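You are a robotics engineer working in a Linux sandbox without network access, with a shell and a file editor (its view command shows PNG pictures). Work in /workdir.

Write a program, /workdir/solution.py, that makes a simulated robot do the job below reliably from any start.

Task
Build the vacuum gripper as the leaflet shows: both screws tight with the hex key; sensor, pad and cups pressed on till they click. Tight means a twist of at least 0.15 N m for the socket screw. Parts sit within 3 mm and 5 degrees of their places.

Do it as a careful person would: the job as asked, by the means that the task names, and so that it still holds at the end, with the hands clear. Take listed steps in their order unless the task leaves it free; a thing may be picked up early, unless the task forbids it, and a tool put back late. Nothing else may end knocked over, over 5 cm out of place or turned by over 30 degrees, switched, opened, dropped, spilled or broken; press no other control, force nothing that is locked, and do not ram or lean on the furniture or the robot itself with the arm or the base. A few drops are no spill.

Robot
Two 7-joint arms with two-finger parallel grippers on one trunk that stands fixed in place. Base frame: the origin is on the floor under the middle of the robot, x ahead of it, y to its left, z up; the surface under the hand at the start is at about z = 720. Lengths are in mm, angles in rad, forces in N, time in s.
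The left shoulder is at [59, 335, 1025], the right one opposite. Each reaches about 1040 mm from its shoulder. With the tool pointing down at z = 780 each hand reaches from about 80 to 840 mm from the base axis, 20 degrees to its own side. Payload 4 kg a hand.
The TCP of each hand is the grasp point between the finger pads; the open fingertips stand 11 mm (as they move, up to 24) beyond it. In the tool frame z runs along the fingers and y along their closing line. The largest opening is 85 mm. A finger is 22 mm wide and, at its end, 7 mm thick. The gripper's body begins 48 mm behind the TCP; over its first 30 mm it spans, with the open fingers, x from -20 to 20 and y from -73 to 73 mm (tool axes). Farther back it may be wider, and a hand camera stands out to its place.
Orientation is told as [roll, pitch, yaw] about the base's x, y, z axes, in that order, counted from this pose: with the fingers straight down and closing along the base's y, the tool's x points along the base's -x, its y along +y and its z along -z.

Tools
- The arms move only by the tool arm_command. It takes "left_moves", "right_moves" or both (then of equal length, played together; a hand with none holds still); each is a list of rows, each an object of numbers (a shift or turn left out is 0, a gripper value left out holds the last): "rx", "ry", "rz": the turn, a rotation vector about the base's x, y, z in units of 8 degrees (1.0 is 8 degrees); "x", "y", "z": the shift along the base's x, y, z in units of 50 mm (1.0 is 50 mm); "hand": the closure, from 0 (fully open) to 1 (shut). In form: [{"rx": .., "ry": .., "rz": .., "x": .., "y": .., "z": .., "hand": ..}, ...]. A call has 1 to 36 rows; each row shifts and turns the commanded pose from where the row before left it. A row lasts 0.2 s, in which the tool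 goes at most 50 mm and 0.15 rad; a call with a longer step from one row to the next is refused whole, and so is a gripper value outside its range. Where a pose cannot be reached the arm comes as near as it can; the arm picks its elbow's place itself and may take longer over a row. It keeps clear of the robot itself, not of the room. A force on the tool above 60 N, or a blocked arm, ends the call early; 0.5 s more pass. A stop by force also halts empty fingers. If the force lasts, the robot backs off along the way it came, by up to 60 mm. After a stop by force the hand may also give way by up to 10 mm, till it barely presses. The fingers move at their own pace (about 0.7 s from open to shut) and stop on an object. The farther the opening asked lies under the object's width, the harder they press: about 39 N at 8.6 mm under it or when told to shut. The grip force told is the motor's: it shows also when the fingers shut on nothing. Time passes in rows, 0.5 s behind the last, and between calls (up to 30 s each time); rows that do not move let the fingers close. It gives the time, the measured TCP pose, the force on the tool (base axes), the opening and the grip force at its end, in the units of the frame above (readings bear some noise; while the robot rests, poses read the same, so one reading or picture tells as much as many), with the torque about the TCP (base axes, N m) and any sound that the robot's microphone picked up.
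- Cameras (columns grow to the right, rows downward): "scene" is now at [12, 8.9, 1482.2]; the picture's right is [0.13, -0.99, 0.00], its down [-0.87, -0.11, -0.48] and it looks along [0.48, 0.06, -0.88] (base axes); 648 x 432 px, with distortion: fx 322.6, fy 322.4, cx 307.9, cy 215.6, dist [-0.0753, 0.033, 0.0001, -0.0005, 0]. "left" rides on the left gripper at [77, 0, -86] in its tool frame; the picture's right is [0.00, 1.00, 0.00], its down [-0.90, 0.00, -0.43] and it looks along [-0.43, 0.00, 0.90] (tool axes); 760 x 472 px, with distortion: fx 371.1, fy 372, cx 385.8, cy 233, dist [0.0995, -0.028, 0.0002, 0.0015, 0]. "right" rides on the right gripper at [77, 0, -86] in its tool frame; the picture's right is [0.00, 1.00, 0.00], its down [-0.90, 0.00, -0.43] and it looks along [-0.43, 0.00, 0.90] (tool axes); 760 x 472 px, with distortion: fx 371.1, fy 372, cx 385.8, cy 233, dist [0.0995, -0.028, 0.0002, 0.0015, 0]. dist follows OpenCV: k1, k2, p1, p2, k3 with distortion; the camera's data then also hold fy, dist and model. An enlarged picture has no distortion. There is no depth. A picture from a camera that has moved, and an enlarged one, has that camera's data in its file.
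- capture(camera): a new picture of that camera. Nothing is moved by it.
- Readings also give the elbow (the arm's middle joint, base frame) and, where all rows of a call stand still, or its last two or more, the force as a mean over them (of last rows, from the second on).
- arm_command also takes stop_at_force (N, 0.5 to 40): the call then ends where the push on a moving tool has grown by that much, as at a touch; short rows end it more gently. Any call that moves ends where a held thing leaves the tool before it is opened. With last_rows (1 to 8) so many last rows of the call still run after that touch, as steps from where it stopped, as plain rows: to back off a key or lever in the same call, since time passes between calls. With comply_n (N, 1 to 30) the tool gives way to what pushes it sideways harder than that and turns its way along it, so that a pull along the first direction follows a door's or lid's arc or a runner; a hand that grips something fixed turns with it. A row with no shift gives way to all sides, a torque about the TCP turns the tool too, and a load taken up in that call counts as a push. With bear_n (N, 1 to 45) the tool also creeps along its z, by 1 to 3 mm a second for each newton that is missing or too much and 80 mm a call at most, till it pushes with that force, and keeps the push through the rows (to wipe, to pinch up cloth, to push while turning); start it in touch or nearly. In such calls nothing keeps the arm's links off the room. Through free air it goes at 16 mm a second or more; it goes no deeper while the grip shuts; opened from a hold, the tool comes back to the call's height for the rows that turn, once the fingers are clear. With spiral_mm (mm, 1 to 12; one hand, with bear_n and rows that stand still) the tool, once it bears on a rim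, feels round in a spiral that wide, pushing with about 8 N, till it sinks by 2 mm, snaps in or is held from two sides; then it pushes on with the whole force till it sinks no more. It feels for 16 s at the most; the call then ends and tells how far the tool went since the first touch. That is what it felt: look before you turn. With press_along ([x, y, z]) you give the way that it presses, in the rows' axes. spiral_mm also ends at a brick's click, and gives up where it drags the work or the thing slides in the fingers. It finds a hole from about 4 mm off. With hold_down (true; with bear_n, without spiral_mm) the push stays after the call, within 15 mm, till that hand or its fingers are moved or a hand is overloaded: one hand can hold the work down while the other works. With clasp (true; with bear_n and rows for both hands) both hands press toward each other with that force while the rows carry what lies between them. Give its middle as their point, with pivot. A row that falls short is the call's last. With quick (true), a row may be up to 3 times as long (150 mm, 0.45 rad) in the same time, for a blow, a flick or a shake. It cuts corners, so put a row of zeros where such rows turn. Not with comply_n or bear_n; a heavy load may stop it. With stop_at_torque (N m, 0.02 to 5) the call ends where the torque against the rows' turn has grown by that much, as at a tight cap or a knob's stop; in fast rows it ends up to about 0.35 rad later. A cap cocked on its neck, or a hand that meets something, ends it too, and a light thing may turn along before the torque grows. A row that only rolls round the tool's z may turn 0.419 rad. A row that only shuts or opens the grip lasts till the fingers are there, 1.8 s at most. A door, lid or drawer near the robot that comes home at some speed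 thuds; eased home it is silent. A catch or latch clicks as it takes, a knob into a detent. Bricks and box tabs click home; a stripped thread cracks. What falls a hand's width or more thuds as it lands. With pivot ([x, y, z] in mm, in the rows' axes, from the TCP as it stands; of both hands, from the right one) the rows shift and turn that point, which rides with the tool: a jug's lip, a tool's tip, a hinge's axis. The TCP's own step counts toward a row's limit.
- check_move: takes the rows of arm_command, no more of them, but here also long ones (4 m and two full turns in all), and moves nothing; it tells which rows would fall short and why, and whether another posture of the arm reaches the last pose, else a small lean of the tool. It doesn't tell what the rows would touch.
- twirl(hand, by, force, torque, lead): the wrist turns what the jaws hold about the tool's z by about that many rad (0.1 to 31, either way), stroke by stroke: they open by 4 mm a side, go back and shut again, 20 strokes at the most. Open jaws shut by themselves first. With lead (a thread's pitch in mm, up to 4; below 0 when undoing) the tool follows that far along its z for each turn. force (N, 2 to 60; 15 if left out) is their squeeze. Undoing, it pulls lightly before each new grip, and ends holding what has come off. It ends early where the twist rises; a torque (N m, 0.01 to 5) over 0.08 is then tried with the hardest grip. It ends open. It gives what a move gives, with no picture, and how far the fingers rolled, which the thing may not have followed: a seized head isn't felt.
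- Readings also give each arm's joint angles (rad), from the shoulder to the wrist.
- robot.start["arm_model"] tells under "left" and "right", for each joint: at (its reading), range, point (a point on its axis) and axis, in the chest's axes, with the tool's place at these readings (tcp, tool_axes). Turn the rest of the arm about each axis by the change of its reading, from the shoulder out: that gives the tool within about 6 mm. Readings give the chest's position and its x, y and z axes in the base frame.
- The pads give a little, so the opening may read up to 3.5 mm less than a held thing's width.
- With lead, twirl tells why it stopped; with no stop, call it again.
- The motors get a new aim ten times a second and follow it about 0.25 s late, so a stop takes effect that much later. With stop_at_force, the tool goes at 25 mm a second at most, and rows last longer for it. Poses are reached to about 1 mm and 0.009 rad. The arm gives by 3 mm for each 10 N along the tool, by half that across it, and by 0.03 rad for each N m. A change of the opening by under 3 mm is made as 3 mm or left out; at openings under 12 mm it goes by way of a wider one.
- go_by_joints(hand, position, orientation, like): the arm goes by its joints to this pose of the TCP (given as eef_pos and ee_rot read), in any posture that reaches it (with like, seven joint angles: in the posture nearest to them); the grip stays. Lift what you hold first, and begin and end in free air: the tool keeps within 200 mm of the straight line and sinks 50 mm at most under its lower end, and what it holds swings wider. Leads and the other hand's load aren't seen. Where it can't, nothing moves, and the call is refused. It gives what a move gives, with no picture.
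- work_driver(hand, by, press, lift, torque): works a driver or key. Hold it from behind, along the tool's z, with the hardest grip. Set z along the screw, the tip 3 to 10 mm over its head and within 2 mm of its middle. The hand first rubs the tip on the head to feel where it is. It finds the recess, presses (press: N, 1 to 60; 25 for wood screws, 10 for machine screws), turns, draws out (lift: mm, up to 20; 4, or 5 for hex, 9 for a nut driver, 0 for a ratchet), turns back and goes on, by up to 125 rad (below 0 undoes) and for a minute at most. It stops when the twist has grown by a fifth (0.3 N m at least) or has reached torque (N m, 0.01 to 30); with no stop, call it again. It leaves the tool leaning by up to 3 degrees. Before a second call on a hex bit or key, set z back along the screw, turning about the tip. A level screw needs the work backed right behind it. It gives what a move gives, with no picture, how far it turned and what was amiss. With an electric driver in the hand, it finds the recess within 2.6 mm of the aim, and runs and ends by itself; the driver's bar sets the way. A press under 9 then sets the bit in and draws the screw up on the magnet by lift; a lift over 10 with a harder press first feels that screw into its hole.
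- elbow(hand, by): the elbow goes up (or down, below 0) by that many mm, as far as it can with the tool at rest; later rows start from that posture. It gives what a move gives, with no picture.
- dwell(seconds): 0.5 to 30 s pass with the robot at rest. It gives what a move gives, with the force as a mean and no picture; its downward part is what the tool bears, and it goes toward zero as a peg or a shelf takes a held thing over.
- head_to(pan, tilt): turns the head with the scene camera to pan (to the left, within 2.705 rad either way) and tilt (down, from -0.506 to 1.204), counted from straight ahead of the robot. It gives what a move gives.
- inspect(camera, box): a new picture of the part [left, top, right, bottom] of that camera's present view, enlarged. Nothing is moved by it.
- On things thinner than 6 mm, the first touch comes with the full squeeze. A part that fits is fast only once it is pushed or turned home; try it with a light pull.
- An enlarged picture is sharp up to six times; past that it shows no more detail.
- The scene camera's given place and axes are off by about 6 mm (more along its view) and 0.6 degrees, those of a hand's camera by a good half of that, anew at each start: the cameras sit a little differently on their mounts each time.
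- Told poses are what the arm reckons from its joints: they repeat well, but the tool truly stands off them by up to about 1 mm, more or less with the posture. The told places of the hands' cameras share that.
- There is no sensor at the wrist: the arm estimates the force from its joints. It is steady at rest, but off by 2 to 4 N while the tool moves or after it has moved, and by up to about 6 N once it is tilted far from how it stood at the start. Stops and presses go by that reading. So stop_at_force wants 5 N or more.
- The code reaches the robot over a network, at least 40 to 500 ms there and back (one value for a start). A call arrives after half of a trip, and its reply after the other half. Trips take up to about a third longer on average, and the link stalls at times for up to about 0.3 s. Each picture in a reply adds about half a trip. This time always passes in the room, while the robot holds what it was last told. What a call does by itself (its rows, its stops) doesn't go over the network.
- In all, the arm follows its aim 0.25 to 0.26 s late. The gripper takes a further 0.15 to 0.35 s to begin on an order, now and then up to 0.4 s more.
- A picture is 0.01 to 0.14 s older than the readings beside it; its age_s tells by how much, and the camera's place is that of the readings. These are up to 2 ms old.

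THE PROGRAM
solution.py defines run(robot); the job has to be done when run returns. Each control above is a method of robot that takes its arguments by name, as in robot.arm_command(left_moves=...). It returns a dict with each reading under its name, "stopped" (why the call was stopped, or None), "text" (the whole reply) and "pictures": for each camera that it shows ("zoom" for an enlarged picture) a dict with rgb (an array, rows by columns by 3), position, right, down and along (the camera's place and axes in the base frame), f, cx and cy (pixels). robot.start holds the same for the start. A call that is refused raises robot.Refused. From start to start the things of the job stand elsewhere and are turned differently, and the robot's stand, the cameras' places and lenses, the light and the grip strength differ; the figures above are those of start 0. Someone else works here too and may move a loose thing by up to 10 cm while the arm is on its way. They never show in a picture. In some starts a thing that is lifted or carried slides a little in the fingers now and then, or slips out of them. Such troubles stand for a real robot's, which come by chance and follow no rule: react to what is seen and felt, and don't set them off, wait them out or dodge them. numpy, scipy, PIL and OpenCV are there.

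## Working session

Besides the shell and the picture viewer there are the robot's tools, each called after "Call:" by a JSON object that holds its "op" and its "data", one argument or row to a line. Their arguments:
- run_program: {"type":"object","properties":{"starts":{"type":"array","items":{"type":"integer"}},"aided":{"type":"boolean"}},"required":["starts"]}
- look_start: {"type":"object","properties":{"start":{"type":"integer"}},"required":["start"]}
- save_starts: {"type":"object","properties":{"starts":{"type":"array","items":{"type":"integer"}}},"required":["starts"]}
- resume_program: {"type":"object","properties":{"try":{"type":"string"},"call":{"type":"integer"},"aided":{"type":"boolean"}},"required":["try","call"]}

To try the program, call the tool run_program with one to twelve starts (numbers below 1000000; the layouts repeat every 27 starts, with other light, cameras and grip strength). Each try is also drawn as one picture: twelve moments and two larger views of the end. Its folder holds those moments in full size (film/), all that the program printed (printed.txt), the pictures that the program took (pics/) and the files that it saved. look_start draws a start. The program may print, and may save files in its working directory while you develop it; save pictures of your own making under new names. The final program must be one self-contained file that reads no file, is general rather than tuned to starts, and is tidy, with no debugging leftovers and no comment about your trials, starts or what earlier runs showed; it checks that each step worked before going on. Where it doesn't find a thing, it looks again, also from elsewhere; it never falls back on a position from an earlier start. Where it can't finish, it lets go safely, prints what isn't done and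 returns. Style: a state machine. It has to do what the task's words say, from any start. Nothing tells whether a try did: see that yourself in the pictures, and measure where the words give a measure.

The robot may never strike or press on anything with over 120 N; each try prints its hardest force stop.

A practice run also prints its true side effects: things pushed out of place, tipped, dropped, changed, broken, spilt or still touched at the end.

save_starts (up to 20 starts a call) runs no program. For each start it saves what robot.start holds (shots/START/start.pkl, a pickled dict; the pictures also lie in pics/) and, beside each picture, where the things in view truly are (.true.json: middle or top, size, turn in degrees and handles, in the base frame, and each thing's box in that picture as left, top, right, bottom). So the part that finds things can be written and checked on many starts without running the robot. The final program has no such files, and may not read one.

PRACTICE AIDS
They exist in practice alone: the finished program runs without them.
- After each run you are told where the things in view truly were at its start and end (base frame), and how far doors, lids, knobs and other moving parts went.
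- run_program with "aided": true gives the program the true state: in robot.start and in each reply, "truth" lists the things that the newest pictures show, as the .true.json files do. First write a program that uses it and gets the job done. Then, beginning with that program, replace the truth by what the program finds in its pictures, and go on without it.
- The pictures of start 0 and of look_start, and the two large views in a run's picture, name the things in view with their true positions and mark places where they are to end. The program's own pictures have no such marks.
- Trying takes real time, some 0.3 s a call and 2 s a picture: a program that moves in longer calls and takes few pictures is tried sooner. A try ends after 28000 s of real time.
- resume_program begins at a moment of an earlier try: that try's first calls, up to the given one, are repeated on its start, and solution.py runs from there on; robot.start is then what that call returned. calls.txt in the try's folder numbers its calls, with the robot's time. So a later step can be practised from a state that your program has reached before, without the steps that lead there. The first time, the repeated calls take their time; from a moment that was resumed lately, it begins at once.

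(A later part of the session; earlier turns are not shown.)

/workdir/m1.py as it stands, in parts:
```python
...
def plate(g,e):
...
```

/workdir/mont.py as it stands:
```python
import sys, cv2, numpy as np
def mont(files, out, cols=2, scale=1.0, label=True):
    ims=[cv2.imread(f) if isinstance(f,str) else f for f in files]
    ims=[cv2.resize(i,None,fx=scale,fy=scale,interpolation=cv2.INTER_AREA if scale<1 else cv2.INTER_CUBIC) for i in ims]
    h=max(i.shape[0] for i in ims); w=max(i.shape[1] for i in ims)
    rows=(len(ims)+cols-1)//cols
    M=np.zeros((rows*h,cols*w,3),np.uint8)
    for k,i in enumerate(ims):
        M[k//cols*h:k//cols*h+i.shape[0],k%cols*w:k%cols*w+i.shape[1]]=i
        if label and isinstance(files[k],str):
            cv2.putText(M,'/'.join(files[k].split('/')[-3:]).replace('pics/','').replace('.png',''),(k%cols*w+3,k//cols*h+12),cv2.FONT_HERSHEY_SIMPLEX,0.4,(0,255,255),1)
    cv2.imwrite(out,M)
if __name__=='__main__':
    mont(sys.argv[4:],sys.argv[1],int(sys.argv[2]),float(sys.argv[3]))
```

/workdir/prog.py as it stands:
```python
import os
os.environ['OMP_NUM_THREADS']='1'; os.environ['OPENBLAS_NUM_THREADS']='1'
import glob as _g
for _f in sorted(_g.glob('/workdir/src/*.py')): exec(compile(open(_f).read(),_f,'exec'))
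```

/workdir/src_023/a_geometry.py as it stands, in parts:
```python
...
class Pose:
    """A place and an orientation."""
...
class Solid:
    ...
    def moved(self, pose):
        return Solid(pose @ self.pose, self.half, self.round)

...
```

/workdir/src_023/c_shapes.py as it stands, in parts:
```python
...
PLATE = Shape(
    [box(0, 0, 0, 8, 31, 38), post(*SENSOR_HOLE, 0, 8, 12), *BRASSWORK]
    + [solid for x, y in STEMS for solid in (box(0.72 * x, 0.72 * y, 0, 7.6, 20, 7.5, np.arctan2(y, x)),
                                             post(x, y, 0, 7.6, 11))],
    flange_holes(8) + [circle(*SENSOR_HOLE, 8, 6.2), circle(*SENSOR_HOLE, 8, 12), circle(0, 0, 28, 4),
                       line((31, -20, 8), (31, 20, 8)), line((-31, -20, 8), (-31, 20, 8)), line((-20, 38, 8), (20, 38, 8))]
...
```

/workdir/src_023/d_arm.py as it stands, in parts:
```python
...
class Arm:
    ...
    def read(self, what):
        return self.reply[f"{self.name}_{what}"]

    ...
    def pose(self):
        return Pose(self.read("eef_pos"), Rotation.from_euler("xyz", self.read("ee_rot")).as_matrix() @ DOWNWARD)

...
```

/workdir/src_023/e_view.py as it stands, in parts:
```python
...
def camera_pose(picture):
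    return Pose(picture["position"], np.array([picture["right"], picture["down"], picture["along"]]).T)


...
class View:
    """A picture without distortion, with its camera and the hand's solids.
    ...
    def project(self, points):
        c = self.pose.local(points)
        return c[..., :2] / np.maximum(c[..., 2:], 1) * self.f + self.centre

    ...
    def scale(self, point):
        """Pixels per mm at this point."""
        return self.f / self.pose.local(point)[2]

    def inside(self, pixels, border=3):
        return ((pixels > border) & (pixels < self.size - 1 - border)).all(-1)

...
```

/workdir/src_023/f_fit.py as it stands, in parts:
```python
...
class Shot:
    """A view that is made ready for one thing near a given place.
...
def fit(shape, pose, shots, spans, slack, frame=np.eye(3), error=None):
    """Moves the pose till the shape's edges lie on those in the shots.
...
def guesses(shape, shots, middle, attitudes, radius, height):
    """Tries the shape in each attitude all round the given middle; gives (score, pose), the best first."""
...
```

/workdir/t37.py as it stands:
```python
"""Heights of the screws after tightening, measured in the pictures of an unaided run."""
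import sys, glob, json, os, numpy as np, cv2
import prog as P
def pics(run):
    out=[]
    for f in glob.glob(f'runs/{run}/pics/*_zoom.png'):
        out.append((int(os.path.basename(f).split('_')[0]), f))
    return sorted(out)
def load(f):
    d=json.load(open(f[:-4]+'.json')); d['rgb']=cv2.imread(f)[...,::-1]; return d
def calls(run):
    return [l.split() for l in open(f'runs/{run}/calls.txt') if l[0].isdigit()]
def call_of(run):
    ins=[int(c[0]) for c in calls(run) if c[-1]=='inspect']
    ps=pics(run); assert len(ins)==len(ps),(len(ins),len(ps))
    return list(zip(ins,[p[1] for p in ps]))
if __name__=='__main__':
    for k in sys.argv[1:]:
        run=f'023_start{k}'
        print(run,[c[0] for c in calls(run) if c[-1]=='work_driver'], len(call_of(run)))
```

```bash
cd /workdir && cat > t38.py <<'E'
import sys, numpy as np, cv2
from t37 import *
from mont import mont
STANDS={21:(645,-130),23:(645,70),24:(595,20),73:(695,-80),20:(645,70)}
ims=[]
for k,(x,y) in STANDS.items():
    run=f'023_start{k}'
    last=max(int(c[0]) for c in calls(run) if c[-1]=='work_driver')
    got=[]
    for n,f in call_of(run):
        if not last<n<last+330: continue
        d=load(f); v=P.View(d); plate=P.Pose((x,y,720+P.PLATE_LEVEL))
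        c=plate(P.UP*15); px=v.project(c)
        field=v.size[1]/v.scale(c)
        if not (130<field<200 and v.inside(px,60)): continue
        sh=P.Shot(v,c,100)
        g=P.guesses(P.PLATE,[sh],plate(P.PLATE.middle),[np.eye(3)],14,0)[0][1]
        pl,share,_=P.fit(P.PLATE,g,[sh],[3]+P.SPANS,[3,3,3,.02,.02,.02])
        if share<0.3: continue
        sh=P.Shot(v,c,30,screens=[s.moved(pl) for s in P.PLATE.solids])
        res=[]
        for seat in P.SCREW_SEATS:
            hs=np.arange(-2,9.1,0.5)
            sc=[P.fit(P.SCREW,seat.pose(pl)+P.UP*(h-P.SCREW_TRAVEL),[sh],[0.7,0.5],[.3,.3,0,0,0,0])[1] for h in hs]
            res.append((float(hs[np.argmax(sc)]),round(max(sc),2),round(sc[18],2)))
        print(k,n,round(share,2),'head over plate (mm), share, share if loose:',res)
        s=v.scale(c); h=int(42*s); u,w=np.int32(px); im=cv2.copyMakeBorder(cv2.imread(f),h,h,h,h,0)[w:w+2*h,u:u+2*h]
        im=cv2.resize(np.uint8(255*(im/255.)**0.6),(300,300),interpolation=cv2.INTER_CUBIC); cv2.putText(im,f'{k}:{n}',(3,16),0,0.55,(0,255,255),2); got.append(im)
    ims+= (got+[np.zeros((300,300,3),np.uint8)]*2)[:2]
mont(ims[0::2]+ims[1::2],'v/a.png',5)
E
python3 t38.py
```

```text
21 941 0.57 head over plate (mm), share, share if loose: [(-2.0, np.float32(1.0), np.float32(0.57)), (7.0, np.float32(0.01), np.float32(0.01))]
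21 990 0.44 head over plate (mm), share, share if loose: [(-2.0, np.float32(0.8), np.float32(0.48)), (-2.0, np.float32(0.03), np.float32(0.0))]
21 1011 0.33 head over plate (mm), share, share if loose: [(1.5, np.float32(0.47), np.float32(0.1)), (-1.5, np.float32(0.1), np.float32(0.0))]
21 1032 0.57 head over plate (mm), share, share if loose: [(6.0, np.float32(0.0), np.float32(0.0)), (4.0, np.float32(0.0), np.float32(0.0))]
21 1091 0.48 head over plate (mm), share, share if loose: [(-2.0, np.float32(0.03), np.float32(0.0)), (0.0, np.float32(0.9), np.float32(0.44))]
21 1114 0.31 head over plate (mm), share, share if loose: [(0.0, np.float32(0.51), np.float32(0.12)), (0.5, np.float32(0.21), np.float32(0.02))]
21 1134 0.38 head over plate (mm), share, share if loose: [(-0.5, np.float32(0.86), np.float32(0.34)), (5.5, np.float32(0.14), np.float32(0.04))]
21 1155 0.41 head over plate (mm), share, share if loose: [(0.5, np.float32(0.47), np.float32(0.25)), (0.0, np.float32(0.07), np.float32(0.0))]
23 632 0.53 head over plate (mm), share, share if loose: [(0.0, np.float32(0.88), np.float32(0.28)), (0.0, np.float32(0.96), np.float32(0.33))]
23 673 0.43 head over plate (mm), share, share if loose: [(4.0, np.float32(0.32), np.float32(0.29)), (-2.0, np.float32(0.17), np.float32(0.04))]
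23 695 0.35 head over plate (mm), share, share if loose: [(1.5, np.float32(0.09), np.float32(0.01)), (9.0, np.float32(0.16), np.float32(0.07))]
23 718 0.47 head over plate (mm), share, share if loose: [(4.5, np.float32(0.0), np.float32(0.0)), (5.0, np.float32(0.29), np.float32(0.28))]
23 727 0.48 head over plate (mm), share, share if loose: [(-1.5, np.float32(0.0), np.float32(0.0)), (2.0, np.float32(0.28), np.float32(0.26))]
23 736 0.46 head over plate (mm), share, share if loose: [(1.0, np.float32(0.0), np.float32(0.0)), (4.5, np.float32(0.25), np.float32(0.24))]
23 759 0.45 head over plate (mm), share, share if loose: [(0.5, np.float32(0.46), np.float32(0.16)), (0.0, np.float32(0.44), np.float32(0.19))]
23 782 0.31 head over plate (mm), share, share if loose: [(0.0, np.float32(0.92), np.float32(0.43)), (7.0, np.float32(0.17), np.float32(0.17))]
23 806 0.37 head over plate (mm), share, share if loose: [(-0.5, np.float32(0.97), np.float32(0.29)), (6.5, np.float32(0.31), np.float32(0.3))]
24 612 0.53 head over plate (mm), share, share if loose: [(-1.5, np.float32(0.74), np.float32(0.4)), (0.0, np.float32(0.29), np.float32(0.09))]
24 653 0.45 head over plate (mm), share, share if loose: [(-1.0, np.float32(0.73), np.float32(0.27)), (-0.5, np.float32(0.1), np.float32(0.0))]
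24 680 0.33 head over plate (mm), share, share if loose: [(2.0, np.float32(0.38), np.float32(0.35)), (8.5, np.float32(0.12), np.float32(0.08))]
24 686 0.34 head over plate (mm), share, share if loose: [(-0.5, np.float32(0.43), np.float32(0.31)), (4.0, np.float32(0.13), np.float32(0.08))]
24 695 0.3 head over plate (mm), share, share if loose: [(-0.5, np.float32(0.43), np.float32(0.3)), (7.5, np.float32(0.11), np.float32(0.1))]
24 701 0.34 head over plate (mm), share, share if loose: [(-2.0, np.float32(0.43), np.float32(0.33)), (-0.5, np.float32(0.25), np.float32(0.14))]
24 710 0.34 head over plate (mm), share, share if loose: [(-0.5, np.float32(0.46), np.float32(0.32)), (8.0, np.float32(0.14), np.float32(0.14))]
24 716 0.31 head over plate (mm), share, share if loose: [(-1.0, np.float32(0.46), np.float32(0.35)), (-1.0, np.float32(0.23), np.float32(0.15))]
24 725 0.35 head over plate (mm), share, share if loose: [(-1.5, np.float32(0.46), np.float32(0.35)), (-2.0, np.float32(0.23), np.float32(0.15))]
24 743 0.42 head over plate (mm), share, share if loose: [(8.5, np.float32(0.0), np.float32(0.0)), (2.5, np.float32(0.35), np.float32(0.3))]
24 746 0.47 head over plate (mm), share, share if loose: [(2.0, np.float32(0.31), np.float32(0.27)), (-2.0, np.float32(0.02), np.float32(0.01))]
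24 749 0.55 head over plate (mm), share, share if loose: [(0.5, np.float32(0.02), np.float32(0.0)), (2.0, np.float32(0.63), np.float32(0.49))]
24 774 0.44 head over plate (mm), share, share if loose: [(-1.0, np.float32(0.79), np.float32(0.32)), (7.5, np.float32(0.18), np.float32(0.15))]
24 800 0.39 head over plate (mm), share, share if loose: [(-0.5, np.float32(0.22), np.float32(0.14)), (0.0, np.float32(0.38), np.float32(0.14))]
24 809 0.4 head over plate (mm), share, share if loose: [(-1.5, np.float32(0.23), np.float32(0.12)), (0.0, np.float32(0.57), np.float32(0.19))]
24 815 0.36 head over plate (mm), share, share if loose: [(-0.5, np.float32(0.22), np.float32(0.13)), (0.0, np.float32(0.49), np.float32(0.1))]
24 822 0.41 head over plate (mm), share, share if loose: [(9.0, np.float32(0.13), np.float32(0.11)), (0.5, np.float32(0.48), np.float32(0.13))]
24 834 0.46 head over plate (mm), share, share if loose: [(9.0, np.float32(0.01), np.float32(0.01)), (9.0, np.float32(0.0), np.float32(0.0))]
73 652 0.52 head over plate (mm), share, share if loose: [(-0.5, np.float32(0.86), np.float32(0.46)), (9.0, np.float32(0.06), np.float32(0.04))]
73 741 0.45 head over plate (mm), share, share if loose: [(9.0, np.float32(0.01), np.float32(0.01)), (-0.5, np.float32(0.05), np.float32(0.02))]
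73 762 0.44 head over plate (mm), share, share if loose: [(1.0, np.float32(0.02), np.float32(0.02)), (-0.5, np.float32(0.35), np.float32(0.23))]
73 783 0.37 head over plate (mm), share, share if loose: [(0.0, np.float32(0.68), np.float32(0.41)), (8.5, np.float32(0.12), np.float32(0.06))]
73 845 0.37 head over plate (mm), share, share if loose: [(0.0, np.float32(0.25), np.float32(0.2)), (-0.5, np.float32(0.4), np.float32(0.25))]
73 866 0.38 head over plate (mm), share, share if loose: [(0.5, np.float32(0.79), np.float32(0.4)), (7.5, np.float32(0.07), np.float32(0.04))]
73 875 0.33 head over plate (mm), share, share if loose: [(0.0, np.float32(0.7), np.float32(0.31)), (8.5, np.float32(0.06), np.float32(0.01))]
20 588 0.37 head over plate (mm), share, share if loose: [(-1.5, np.float32(0.46), np.float32(0.12)), (-1.5, np.float32(0.58), np.float32(0.08))]
20 637 0.45 head over plate (mm), share, share if loose: [(0.5, np.float32(0.87), np.float32(0.24)), (8.5, np.float32(0.11), np.float32(0.09))]
20 701 0.49 head over plate (mm), share, share if loose: [(-2.0, np.float32(0.39), np.float32(0.14)), (-0.5, np.float32(0.33), np.float32(0.28))]
20 723 0.38 head over plate (mm), share, share if loose: [(0.0, np.float32(0.85), np.float32(0.33)), (7.0, np.float32(0.2), np.float32(0.2))]
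20 785 0.3 head over plate (mm), share, share if loose: [(1.0, np.float32(0.29), np.float32(0.04)), (4.0, np.float32(0.06), np.float32(0.02))]
20 805 0.36 head over plate (mm), share, share if loose: [(1.0, np.float32(0.66), np.float32(0.38)), (-0.5, np.float32(0.14), np.float32(0.03))]
```

View /workdir/v/a.png

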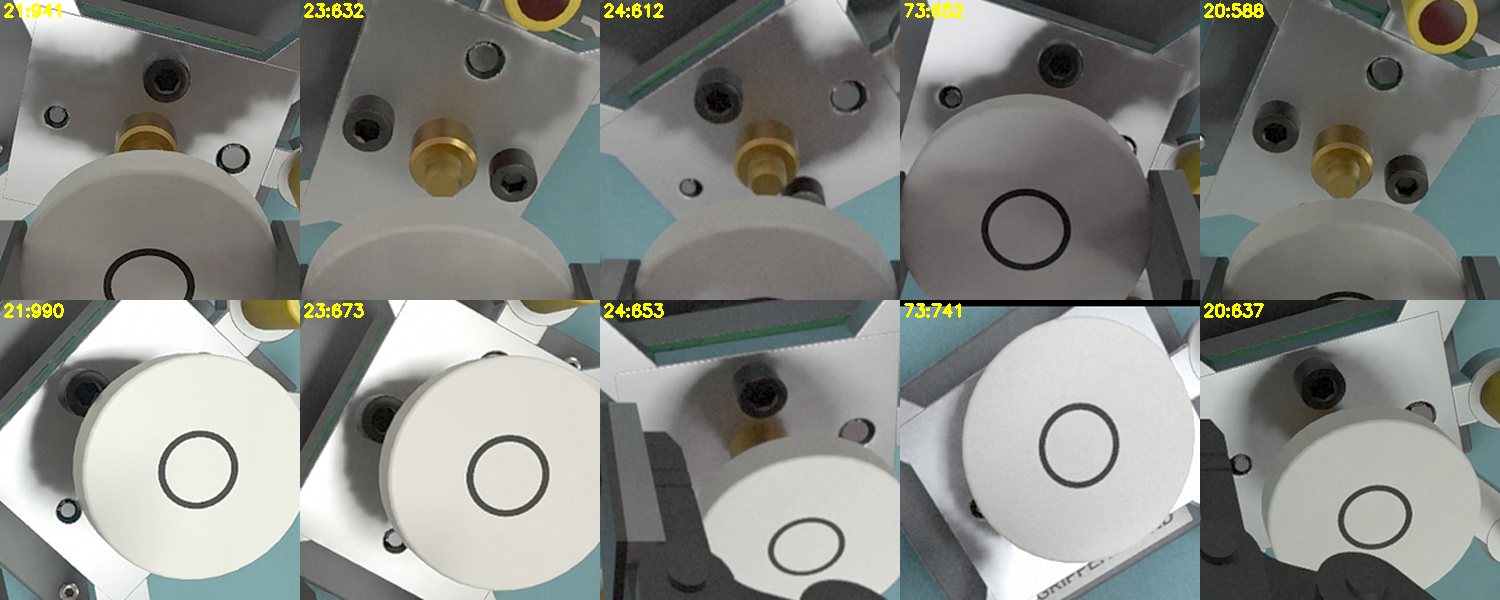

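```bash
cd /workdir && cat > t39.py <<'E'
import sys, numpy as np, cv2
from t37 import *
from mont import mont
CASES={25:(645,-30,-21),26:(645,-80,-21),66:(595,-80,21),69:(595,-80,-21)}
rows=[]
for k,(x,y,dx) in CASES.items():
    run=f'023_start{k}'
    first=min(int(c[0]) for c in calls(run) if c[-1]=='work_driver')
    L=[(n,f) for n,f in call_of(run) if 150<n<first-20]
    c=np.array([x+dx,y,777.]); near=[]
    for i,(n,f) in enumerate(L):
        d=json.load(open(f[:-4]+'.json')); p=np.array(d['position']); a=np.array(d['along'])
        if np.linalg.norm(np.cross(c-p,a))<9 and 473/d['f']*np.linalg.norm(c-p)<100: near.append(i)
    i0=next(i for i in near if i+1 in near and i+2 in near)
    print(k,[L[i][0] for i in near],L[i0][0])
    for i in (i0-2,i0-1,i0,i0+1,i0+2):
        im=cv2.imread(L[i][1]); im=np.uint8(255*(im/255.)**0.65); cv2.putText(im,f'{k}:{L[i][0]}',(5,35),0,1.2,(0,255,255),3); rows.append(im)
mont(rows,'v/a.png',5,0.42)
E
python3 t39.py; cat t35.py t36.py
```

```text
import glob,re,numpy as np,sys
for f in sorted(sum([glob.glob(f'runs/{r}_*/log.txt') for r in sys.argv[1:]],[])):
    L=open(f).read().split('\n')
    for i,l in enumerate(L):
        m=re.search(r'insert ([LR]) screw at \((\S+),',l)
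        if not m: continue
        blk=[]
        for k in L[i+1:]:
            blk.append(k)
            if re.search(r'  ?choose|recover',k): break
        t='\n'.join(blk)
        low=re.findall(r'lower \S+ <\S+ \S+ \S+ t(\d+)@(\S+) \S+> (\S+) -> (\w+)',t)
        g=re.findall(r'measure_grip \S+ -> \S+ <(\S+) \S+ (\S+) t(\d+).*op([\d.]+) err\[(.*?)\] tilt(\d+)',t)
        ft=re.findall(r'step=3 -> (\S+) at.*F\[(.*?)\]',t)
        res='BAD' if 'does not sit' in t else 'noin' if 'does not go' in t else 'slip' if 'Slipped' in t else 'ok'
        if low: print(res,f[5:-8],l.split()[0],m[1],m[2],'lean',180-int(low[-1][0]),'@',low[-1][1],'depth',low[-1][2],'n',len(low),'grip',g[-1] if g else '', ft[-1] if ft else '')
from dat import *
import sys,prog
from multiprocessing import Pool
LF=pickle.load(open('leaf.pkl','rb')); TH=pickle.load(open('things.pkl','rb'))
class Rb: start=None
arms=[Arm(Rb,'left'),Arm(Rb,'right')]
prog.HOLDS['screw'][0].least=float(sys.argv[1])
def desc(v):
    l,y=lean_and_yaw(v.tool.R); return f"{v.arm.name[0]}{np.degrees(np.linalg.norm(l)):.0f} tw{wrap(y-v.arm.azimuth(v.tool.p)-np.pi):.1f}"
def one(k):
    B=Bench(Pose(CAL[k]['left'][0]),Pose(*LF[k])); B.things=[Thing(KINDS[n],Pose(p,R)) for n,p,R in TH[k]]+[Thing(KINDS['key'],B.stand@KEY_HOME)]
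    plate=B.stand+UP*PLATE_LEVEL; out=[]
    for seat in SEATS[:4]:
        L=[t for t in B.things if t.kind is seat.kind and not t.seat]
        if not L: continue
        t=L[0]; log=[]; t0=time.time()
        for i in range(4 if seat in SCREW_SEATS else 0):
            c,a,b=plan(B,arms,t,seat.goals(plate))
            if a is None: log.append('NO PLAN'); break
            g=a.tool.inverse()@a.pose; bite=fingertip(13)-g(UP*26)[2]
            log.append(f"[{c:.1f} {desc(a)}>{desc(b)} b{bite:.1f} z{b.pose.p[2]-seat.pose(plate).p[2]:.0f}]"); t.pose=b.pose
            if t.pose.p[2]>TABLE+40: break
        if log: out.append(' '.join(log))
        t.pose=plate@Pose(seat.place); t.seat=seat.name
    return f'{k} {B.stand.p[:2].round()} '+' || '.join(out)
for r in Pool(2).imap(one,K): print(r,flush=True)Traceback (most recent call last):
  File "/workdir/t39.py", line 14, in <module>
    i0=next(i for i in near if i+1 in near and i+2 in near)
StopIteration
```

View /workdir/v/a.png

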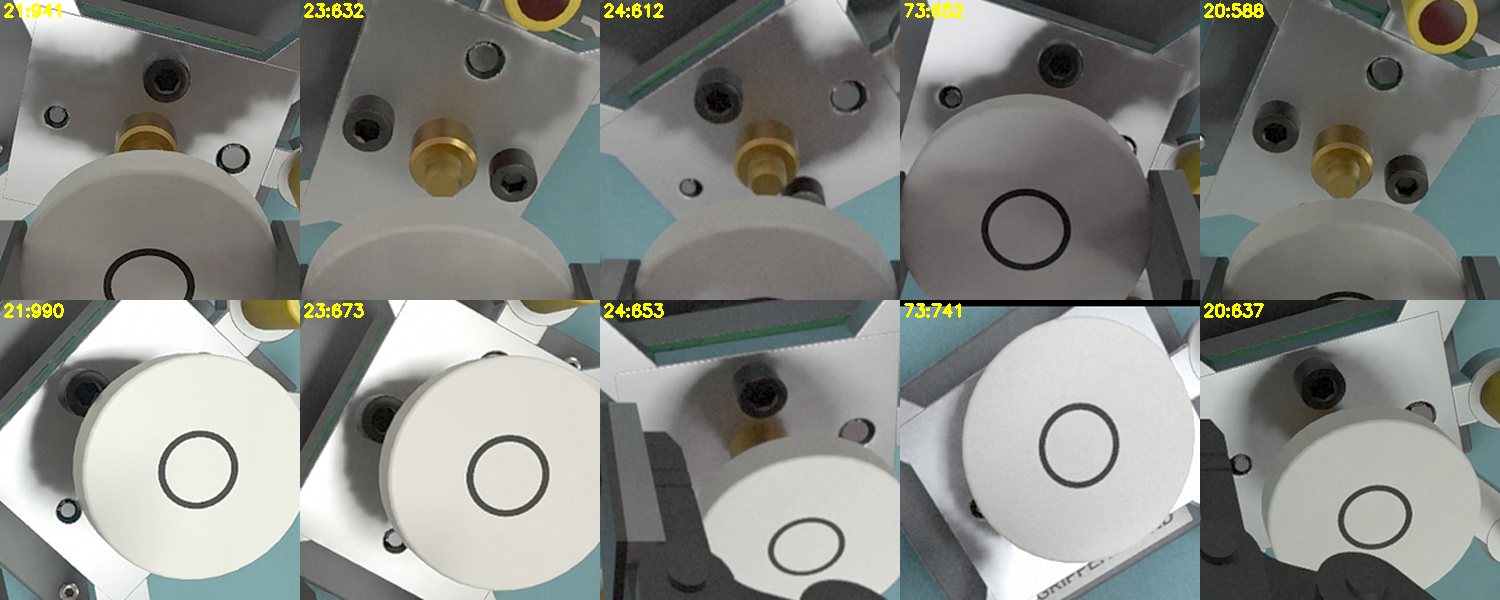

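```bash
cd /workdir && python3 - <<'E'
s=open('t39.py').read()
s=s.replace("<9 and 473/d['f']*np.linalg.norm(c-p)<100","<14 and 473/d['f']*np.linalg.norm(c-p)<125").replace("c=np.array([x+dx,y,777.])","c=np.array([x+dx,y,777.]); w=None")
s=s.replace("if np.linalg.norm(np.cross(c-p,a))<14","v=P.View(load(f),shrink=8); off=np.linalg.norm(v.project(c)-v.size/2)/v.scale(c)\n        if off<14")
open('t39.py','w').write(s)
E
python3 t39.py
```

```text
25 [438, 447, 450, 454, 457, 460, 464, 479] 447
26 [427, 437, 440, 444, 448, 451, 454, 457] 437
66 [306, 341, 387, 397, 403, 413, 416, 420, 424, 428, 431, 438, 448] 413
69 [249, 333, 539, 549, 552, 556, 560, 564, 567, 574] 549
```

View /workdir/v/a.png

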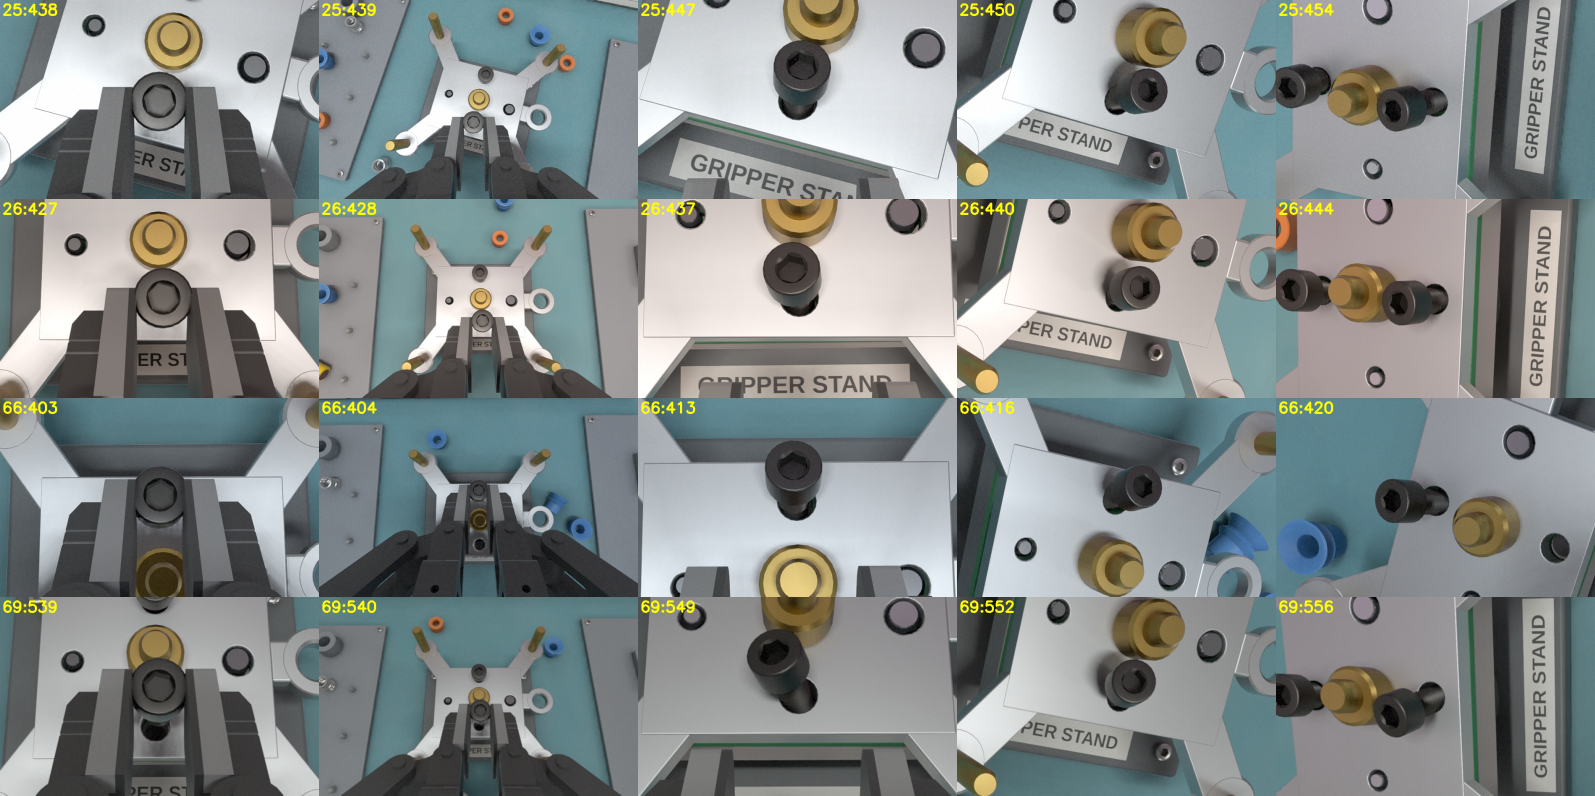

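```bash
cd /workdir; cat sub.py; awk 'length>120 {print FILENAME":"FNR": "$0}' src/*.py | cut -c5-
```

```text
def sub(f,a,b):
    f='/workdir/src/'+f if '/' not in f else f
    s=open(f).read(); assert s.count(a)==1,(f,a,s.count(a)); open(f,'w').write(s.replace(a,b))
def cut(f,a,b,new):
    """replace from marker a up to (not including) marker b"""
    f='/workdir/src/'+f if '/' not in f else f
    s=open(f).read(); assert s.count(a)==1,(f,a,s.count(a)); i=s.index(a); j=s.index(b,i+1) if b else len(s)
    open(f,'w').write(s[:i]+new+s[j:])
a_geometry.py:144:         near = ((points.max(0, initial=-np.inf) > self.low - most) & (points.min(0, initial=np.inf) < self.high + most)).all(1)
c_shapes.py:38:     """A thing's solids, its sharp edges, its round flanks as (x, y, r0, z0, r1, z1) and the corners of a convex part."""
c_shapes.py:46:         self.core = np.vstack([Solid(s.pose, s.half * 0.8, s.round).skin(max(3.0, s.half.max() / 3)) for s in self.coloured])
c_shapes.py:69:         solids += [post(0, 0, z0 + a * (z1 - z0), z0 + b * (z1 - z0), r0 + (r1 - r0) * (a + b) / 2 - abs(r1 - r0) * (b - a) / 4)
c_shapes.py:71:     return Shape(solids, [circle(0, 0, z, r, None, *sunk) for r, z, *sunk in rims], [f for f in flanks if f[5] - f[3] > 1.5], solids[coloured])
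c_shapes.py:98:                        line((31, -20, 8), (31, 20, 8)), line((-31, -20, 8), (-31, 20, 8)), line((-20, 38, 8), (20, 38, 8))]
c_shapes.py:105: KEY = Shape([HANDLE, post(0, 0, 0, 76, 3.3), post(0, 0, 76, 86, 6)], [circle(0, 0, 0, 3.2, 8)], [(0, 0, 3.2, 1, 3.2, 35), (0, 0, 3.2, 35, 3.2, 70)],
c_shapes.py:110: SENSOR = lathe([(4.5, 0), (6, 1.5), (6, 12), (8, 12), (8, 34)], [(4.5, 0), (8, 12), (7.8, 33.7), (5.4, 34.2)], slice(2, 3))
c_shapes.py:111: PAD = lathe([(11, 0), (11, 11.5), (24, 18), (26, 18), (26, 27)], [(11, 0.3), (26, 18.3), (26, 26.5), (8.9, 27), (7.6, 27)])
c_shapes.py:132: PEGS_AND_HOLES = np.array([*STEMS, *SCREW_HOLES, SENSOR_HOLE, (0, 0), (0, 27), (0, -27), *PEGS, SOCKET.pose.p[:2], KEY_HOME.p[:2]])
d_arm.py:174:         """Moves slowly to the goal; tells if it got there. The force reading is noisy, so one stop is no proof of a touch."""
g_kinds.py:85:         return [Shot(v, place, self.shape.radius + 10, np.float32(self.colour(v, v.scale(place))), screens, self.tint_edges)
g_kinds.py:98:     Kind("spring", SPRING, wiry, [UPRIGHT, attitudes([1.57], 0.25), attitudes([0.3, 0.6], 0.25)], (45, 700), 7, 0.46, 0.0))}
g_kinds.py:119:                 borne = ramp(ground.gap(pose(shape.skin)), 12, 2.3) * ramp(ground.gap(bench.bare_skin(shape, pose)), -6, -1.5)
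g_kinds.py:128:     """The pose as it is if the thing stands flat on the floor under it, or a spring lies on it; none unless it nearly does."""
h_bench.py:76:         return max(places, key=lambda place: hurdles.gap(place[None], room) - 0.1 * np.linalg.norm(place[:2] - (480, 90 * side)))
i_plan.py:34:             for bite, shift in itertools.product((0.5, 2, 3.5, 6, 10), (0,) if shape is PLATE else (0, -4.5, 4.5, -8, 8)):
i_plan.py:59:     "key": [KEY_FROM_BEHIND, Hold(70, 86, 106, ACROSS_KEY, 9, 6, cost=3), Hold(6.4, 44, 76, ACROSS_KEY, 6.4, least=10, cost=4)],
i_plan.py:116:         return all(obstacles.gap(points + shift, 3) > min(start - 0.8 + 0.12 * gone, 1.8) for shift, gone in steps(way, 2.5))
i_plan.py:121:         ways = [[UP * lift, UP * lift + far * side, UP * STANDOFF + far * side] for lift in (4, 8, 1.5) for side in RING[::3]]
i_plan.py:137:         self.poses = [Pose(pose.p, R) for R in level @ turn(np.arange(24)[:, None] * UP * np.pi / 12)] if kind.round else [pose]
i_plan.py:142:         strain = (arm.strain(p, R) + arm.strain(p + 40 * UP, R)) / 2 + lean ** 2 + (np.maximum(lean - 0.85, 0) / 0.17) ** 2
i_plan.py:159:             cost, self.way_of[grip, spin] = self.room.cost(self.tool(grip, spin), self.grips.holds[grip].width, self.ways)
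i_plan.py:165:         return Visit(self.arm, self.poses[spin], self.tool(grip, spin), hold, hold.width + self.room.play, self.way_of[grip, spin])
i_plan.py:183:         if shut < self.least_gap or min(clearance(self.floors, tool, w, 3) for w in (width, width + self.play)) < self.floor_gap:
i_plan.py:264:     ways = ways_out(bench.bare_skin(kind.shape, thing.pose), bench.obstacles(thing, *ignored)) or [[UP * STANDOFF]] * (daring > 0)
i_plan.py:279:     """How the shut fingertips can best push the thing into the open: an arm, its first tool pose and the shift, or None."""
i_plan.py:286:         shifts = list(itertools.takewhile(lambda shift: obstacles.gap(skin + UP + shift) > least, np.arange(4, 61, 4)[:, None] * way))
i_plan.py:312:         yield Pose(p + way * ((skin @ way).min() - 3 - ((p + tips) @ way).max()) + UP * (z - p[2] - tips[:, 2].min()), R)
j_seats.py:30:         return [((self.pose(plate) + UP * drop) @ way, (drop - self.drops[0]) / 4 + extra) for drop in self.drops for way, extra in ways]
k_hand.py:14: PROBES = sorted(((1.6 * i + 0.8 * (j % 2), 1.4 * j) for i in range(-5, 6) for j in range(-2, 3)), key=lambda p: np.hypot(p[0], 1.5 * p[1]))
k_hand.py:113:         """Takes a picture of the point, from another side than the earlier views; None if there is no place for that."""
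k_hand.py:116:         options = [(cost + 8 * screens.hide(point + 8 * RING[::6], point - farther * distance * sight).mean() + 3.5 * farther, pose)
k_hand.py:175:         """Finds the tip of the key that is held from behind: by a touch on the bare table, and by a look at it there."""
k_hand.py:323:         """Puts the held thing on its pins or in its hole, and lets go. Where it meets a rim, it is tried a little aside."""
k_hand.py:342:         """Lowers the held thing straight to this tool pose, over the last depth mm of which it is guided; tells if it went in."""
l_job.py:82:             places = [place for value, place in seen[:self.missing(kind) + 3] if value > kind.proof - (0.3 if thorough else 0.15)]
l_job.py:87:                 if pose and all(np.linalg.norm(pose(kind.shape.middle) - thing.middle) > 8 for thing in bench.of_kind(kind)):
l_job.py:116:                        and np.linalg.norm(other.middle - thing.middle) < 70 + other.kind.shape.radius + thing.kind.shape.radius),
l_job.py:154:         view = View(self.robot.inspect(camera="scene", box=[0, 0, *self.robot.start["pictures"]["scene"]["rgb"].shape[1::-1]])["pictures"]["zoom"])
l_job.py:260:                 view = hand.observe(thing.middle, thing.kind.field, earlier=views, but=[thing], shrink=thing.kind.shrink)
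```

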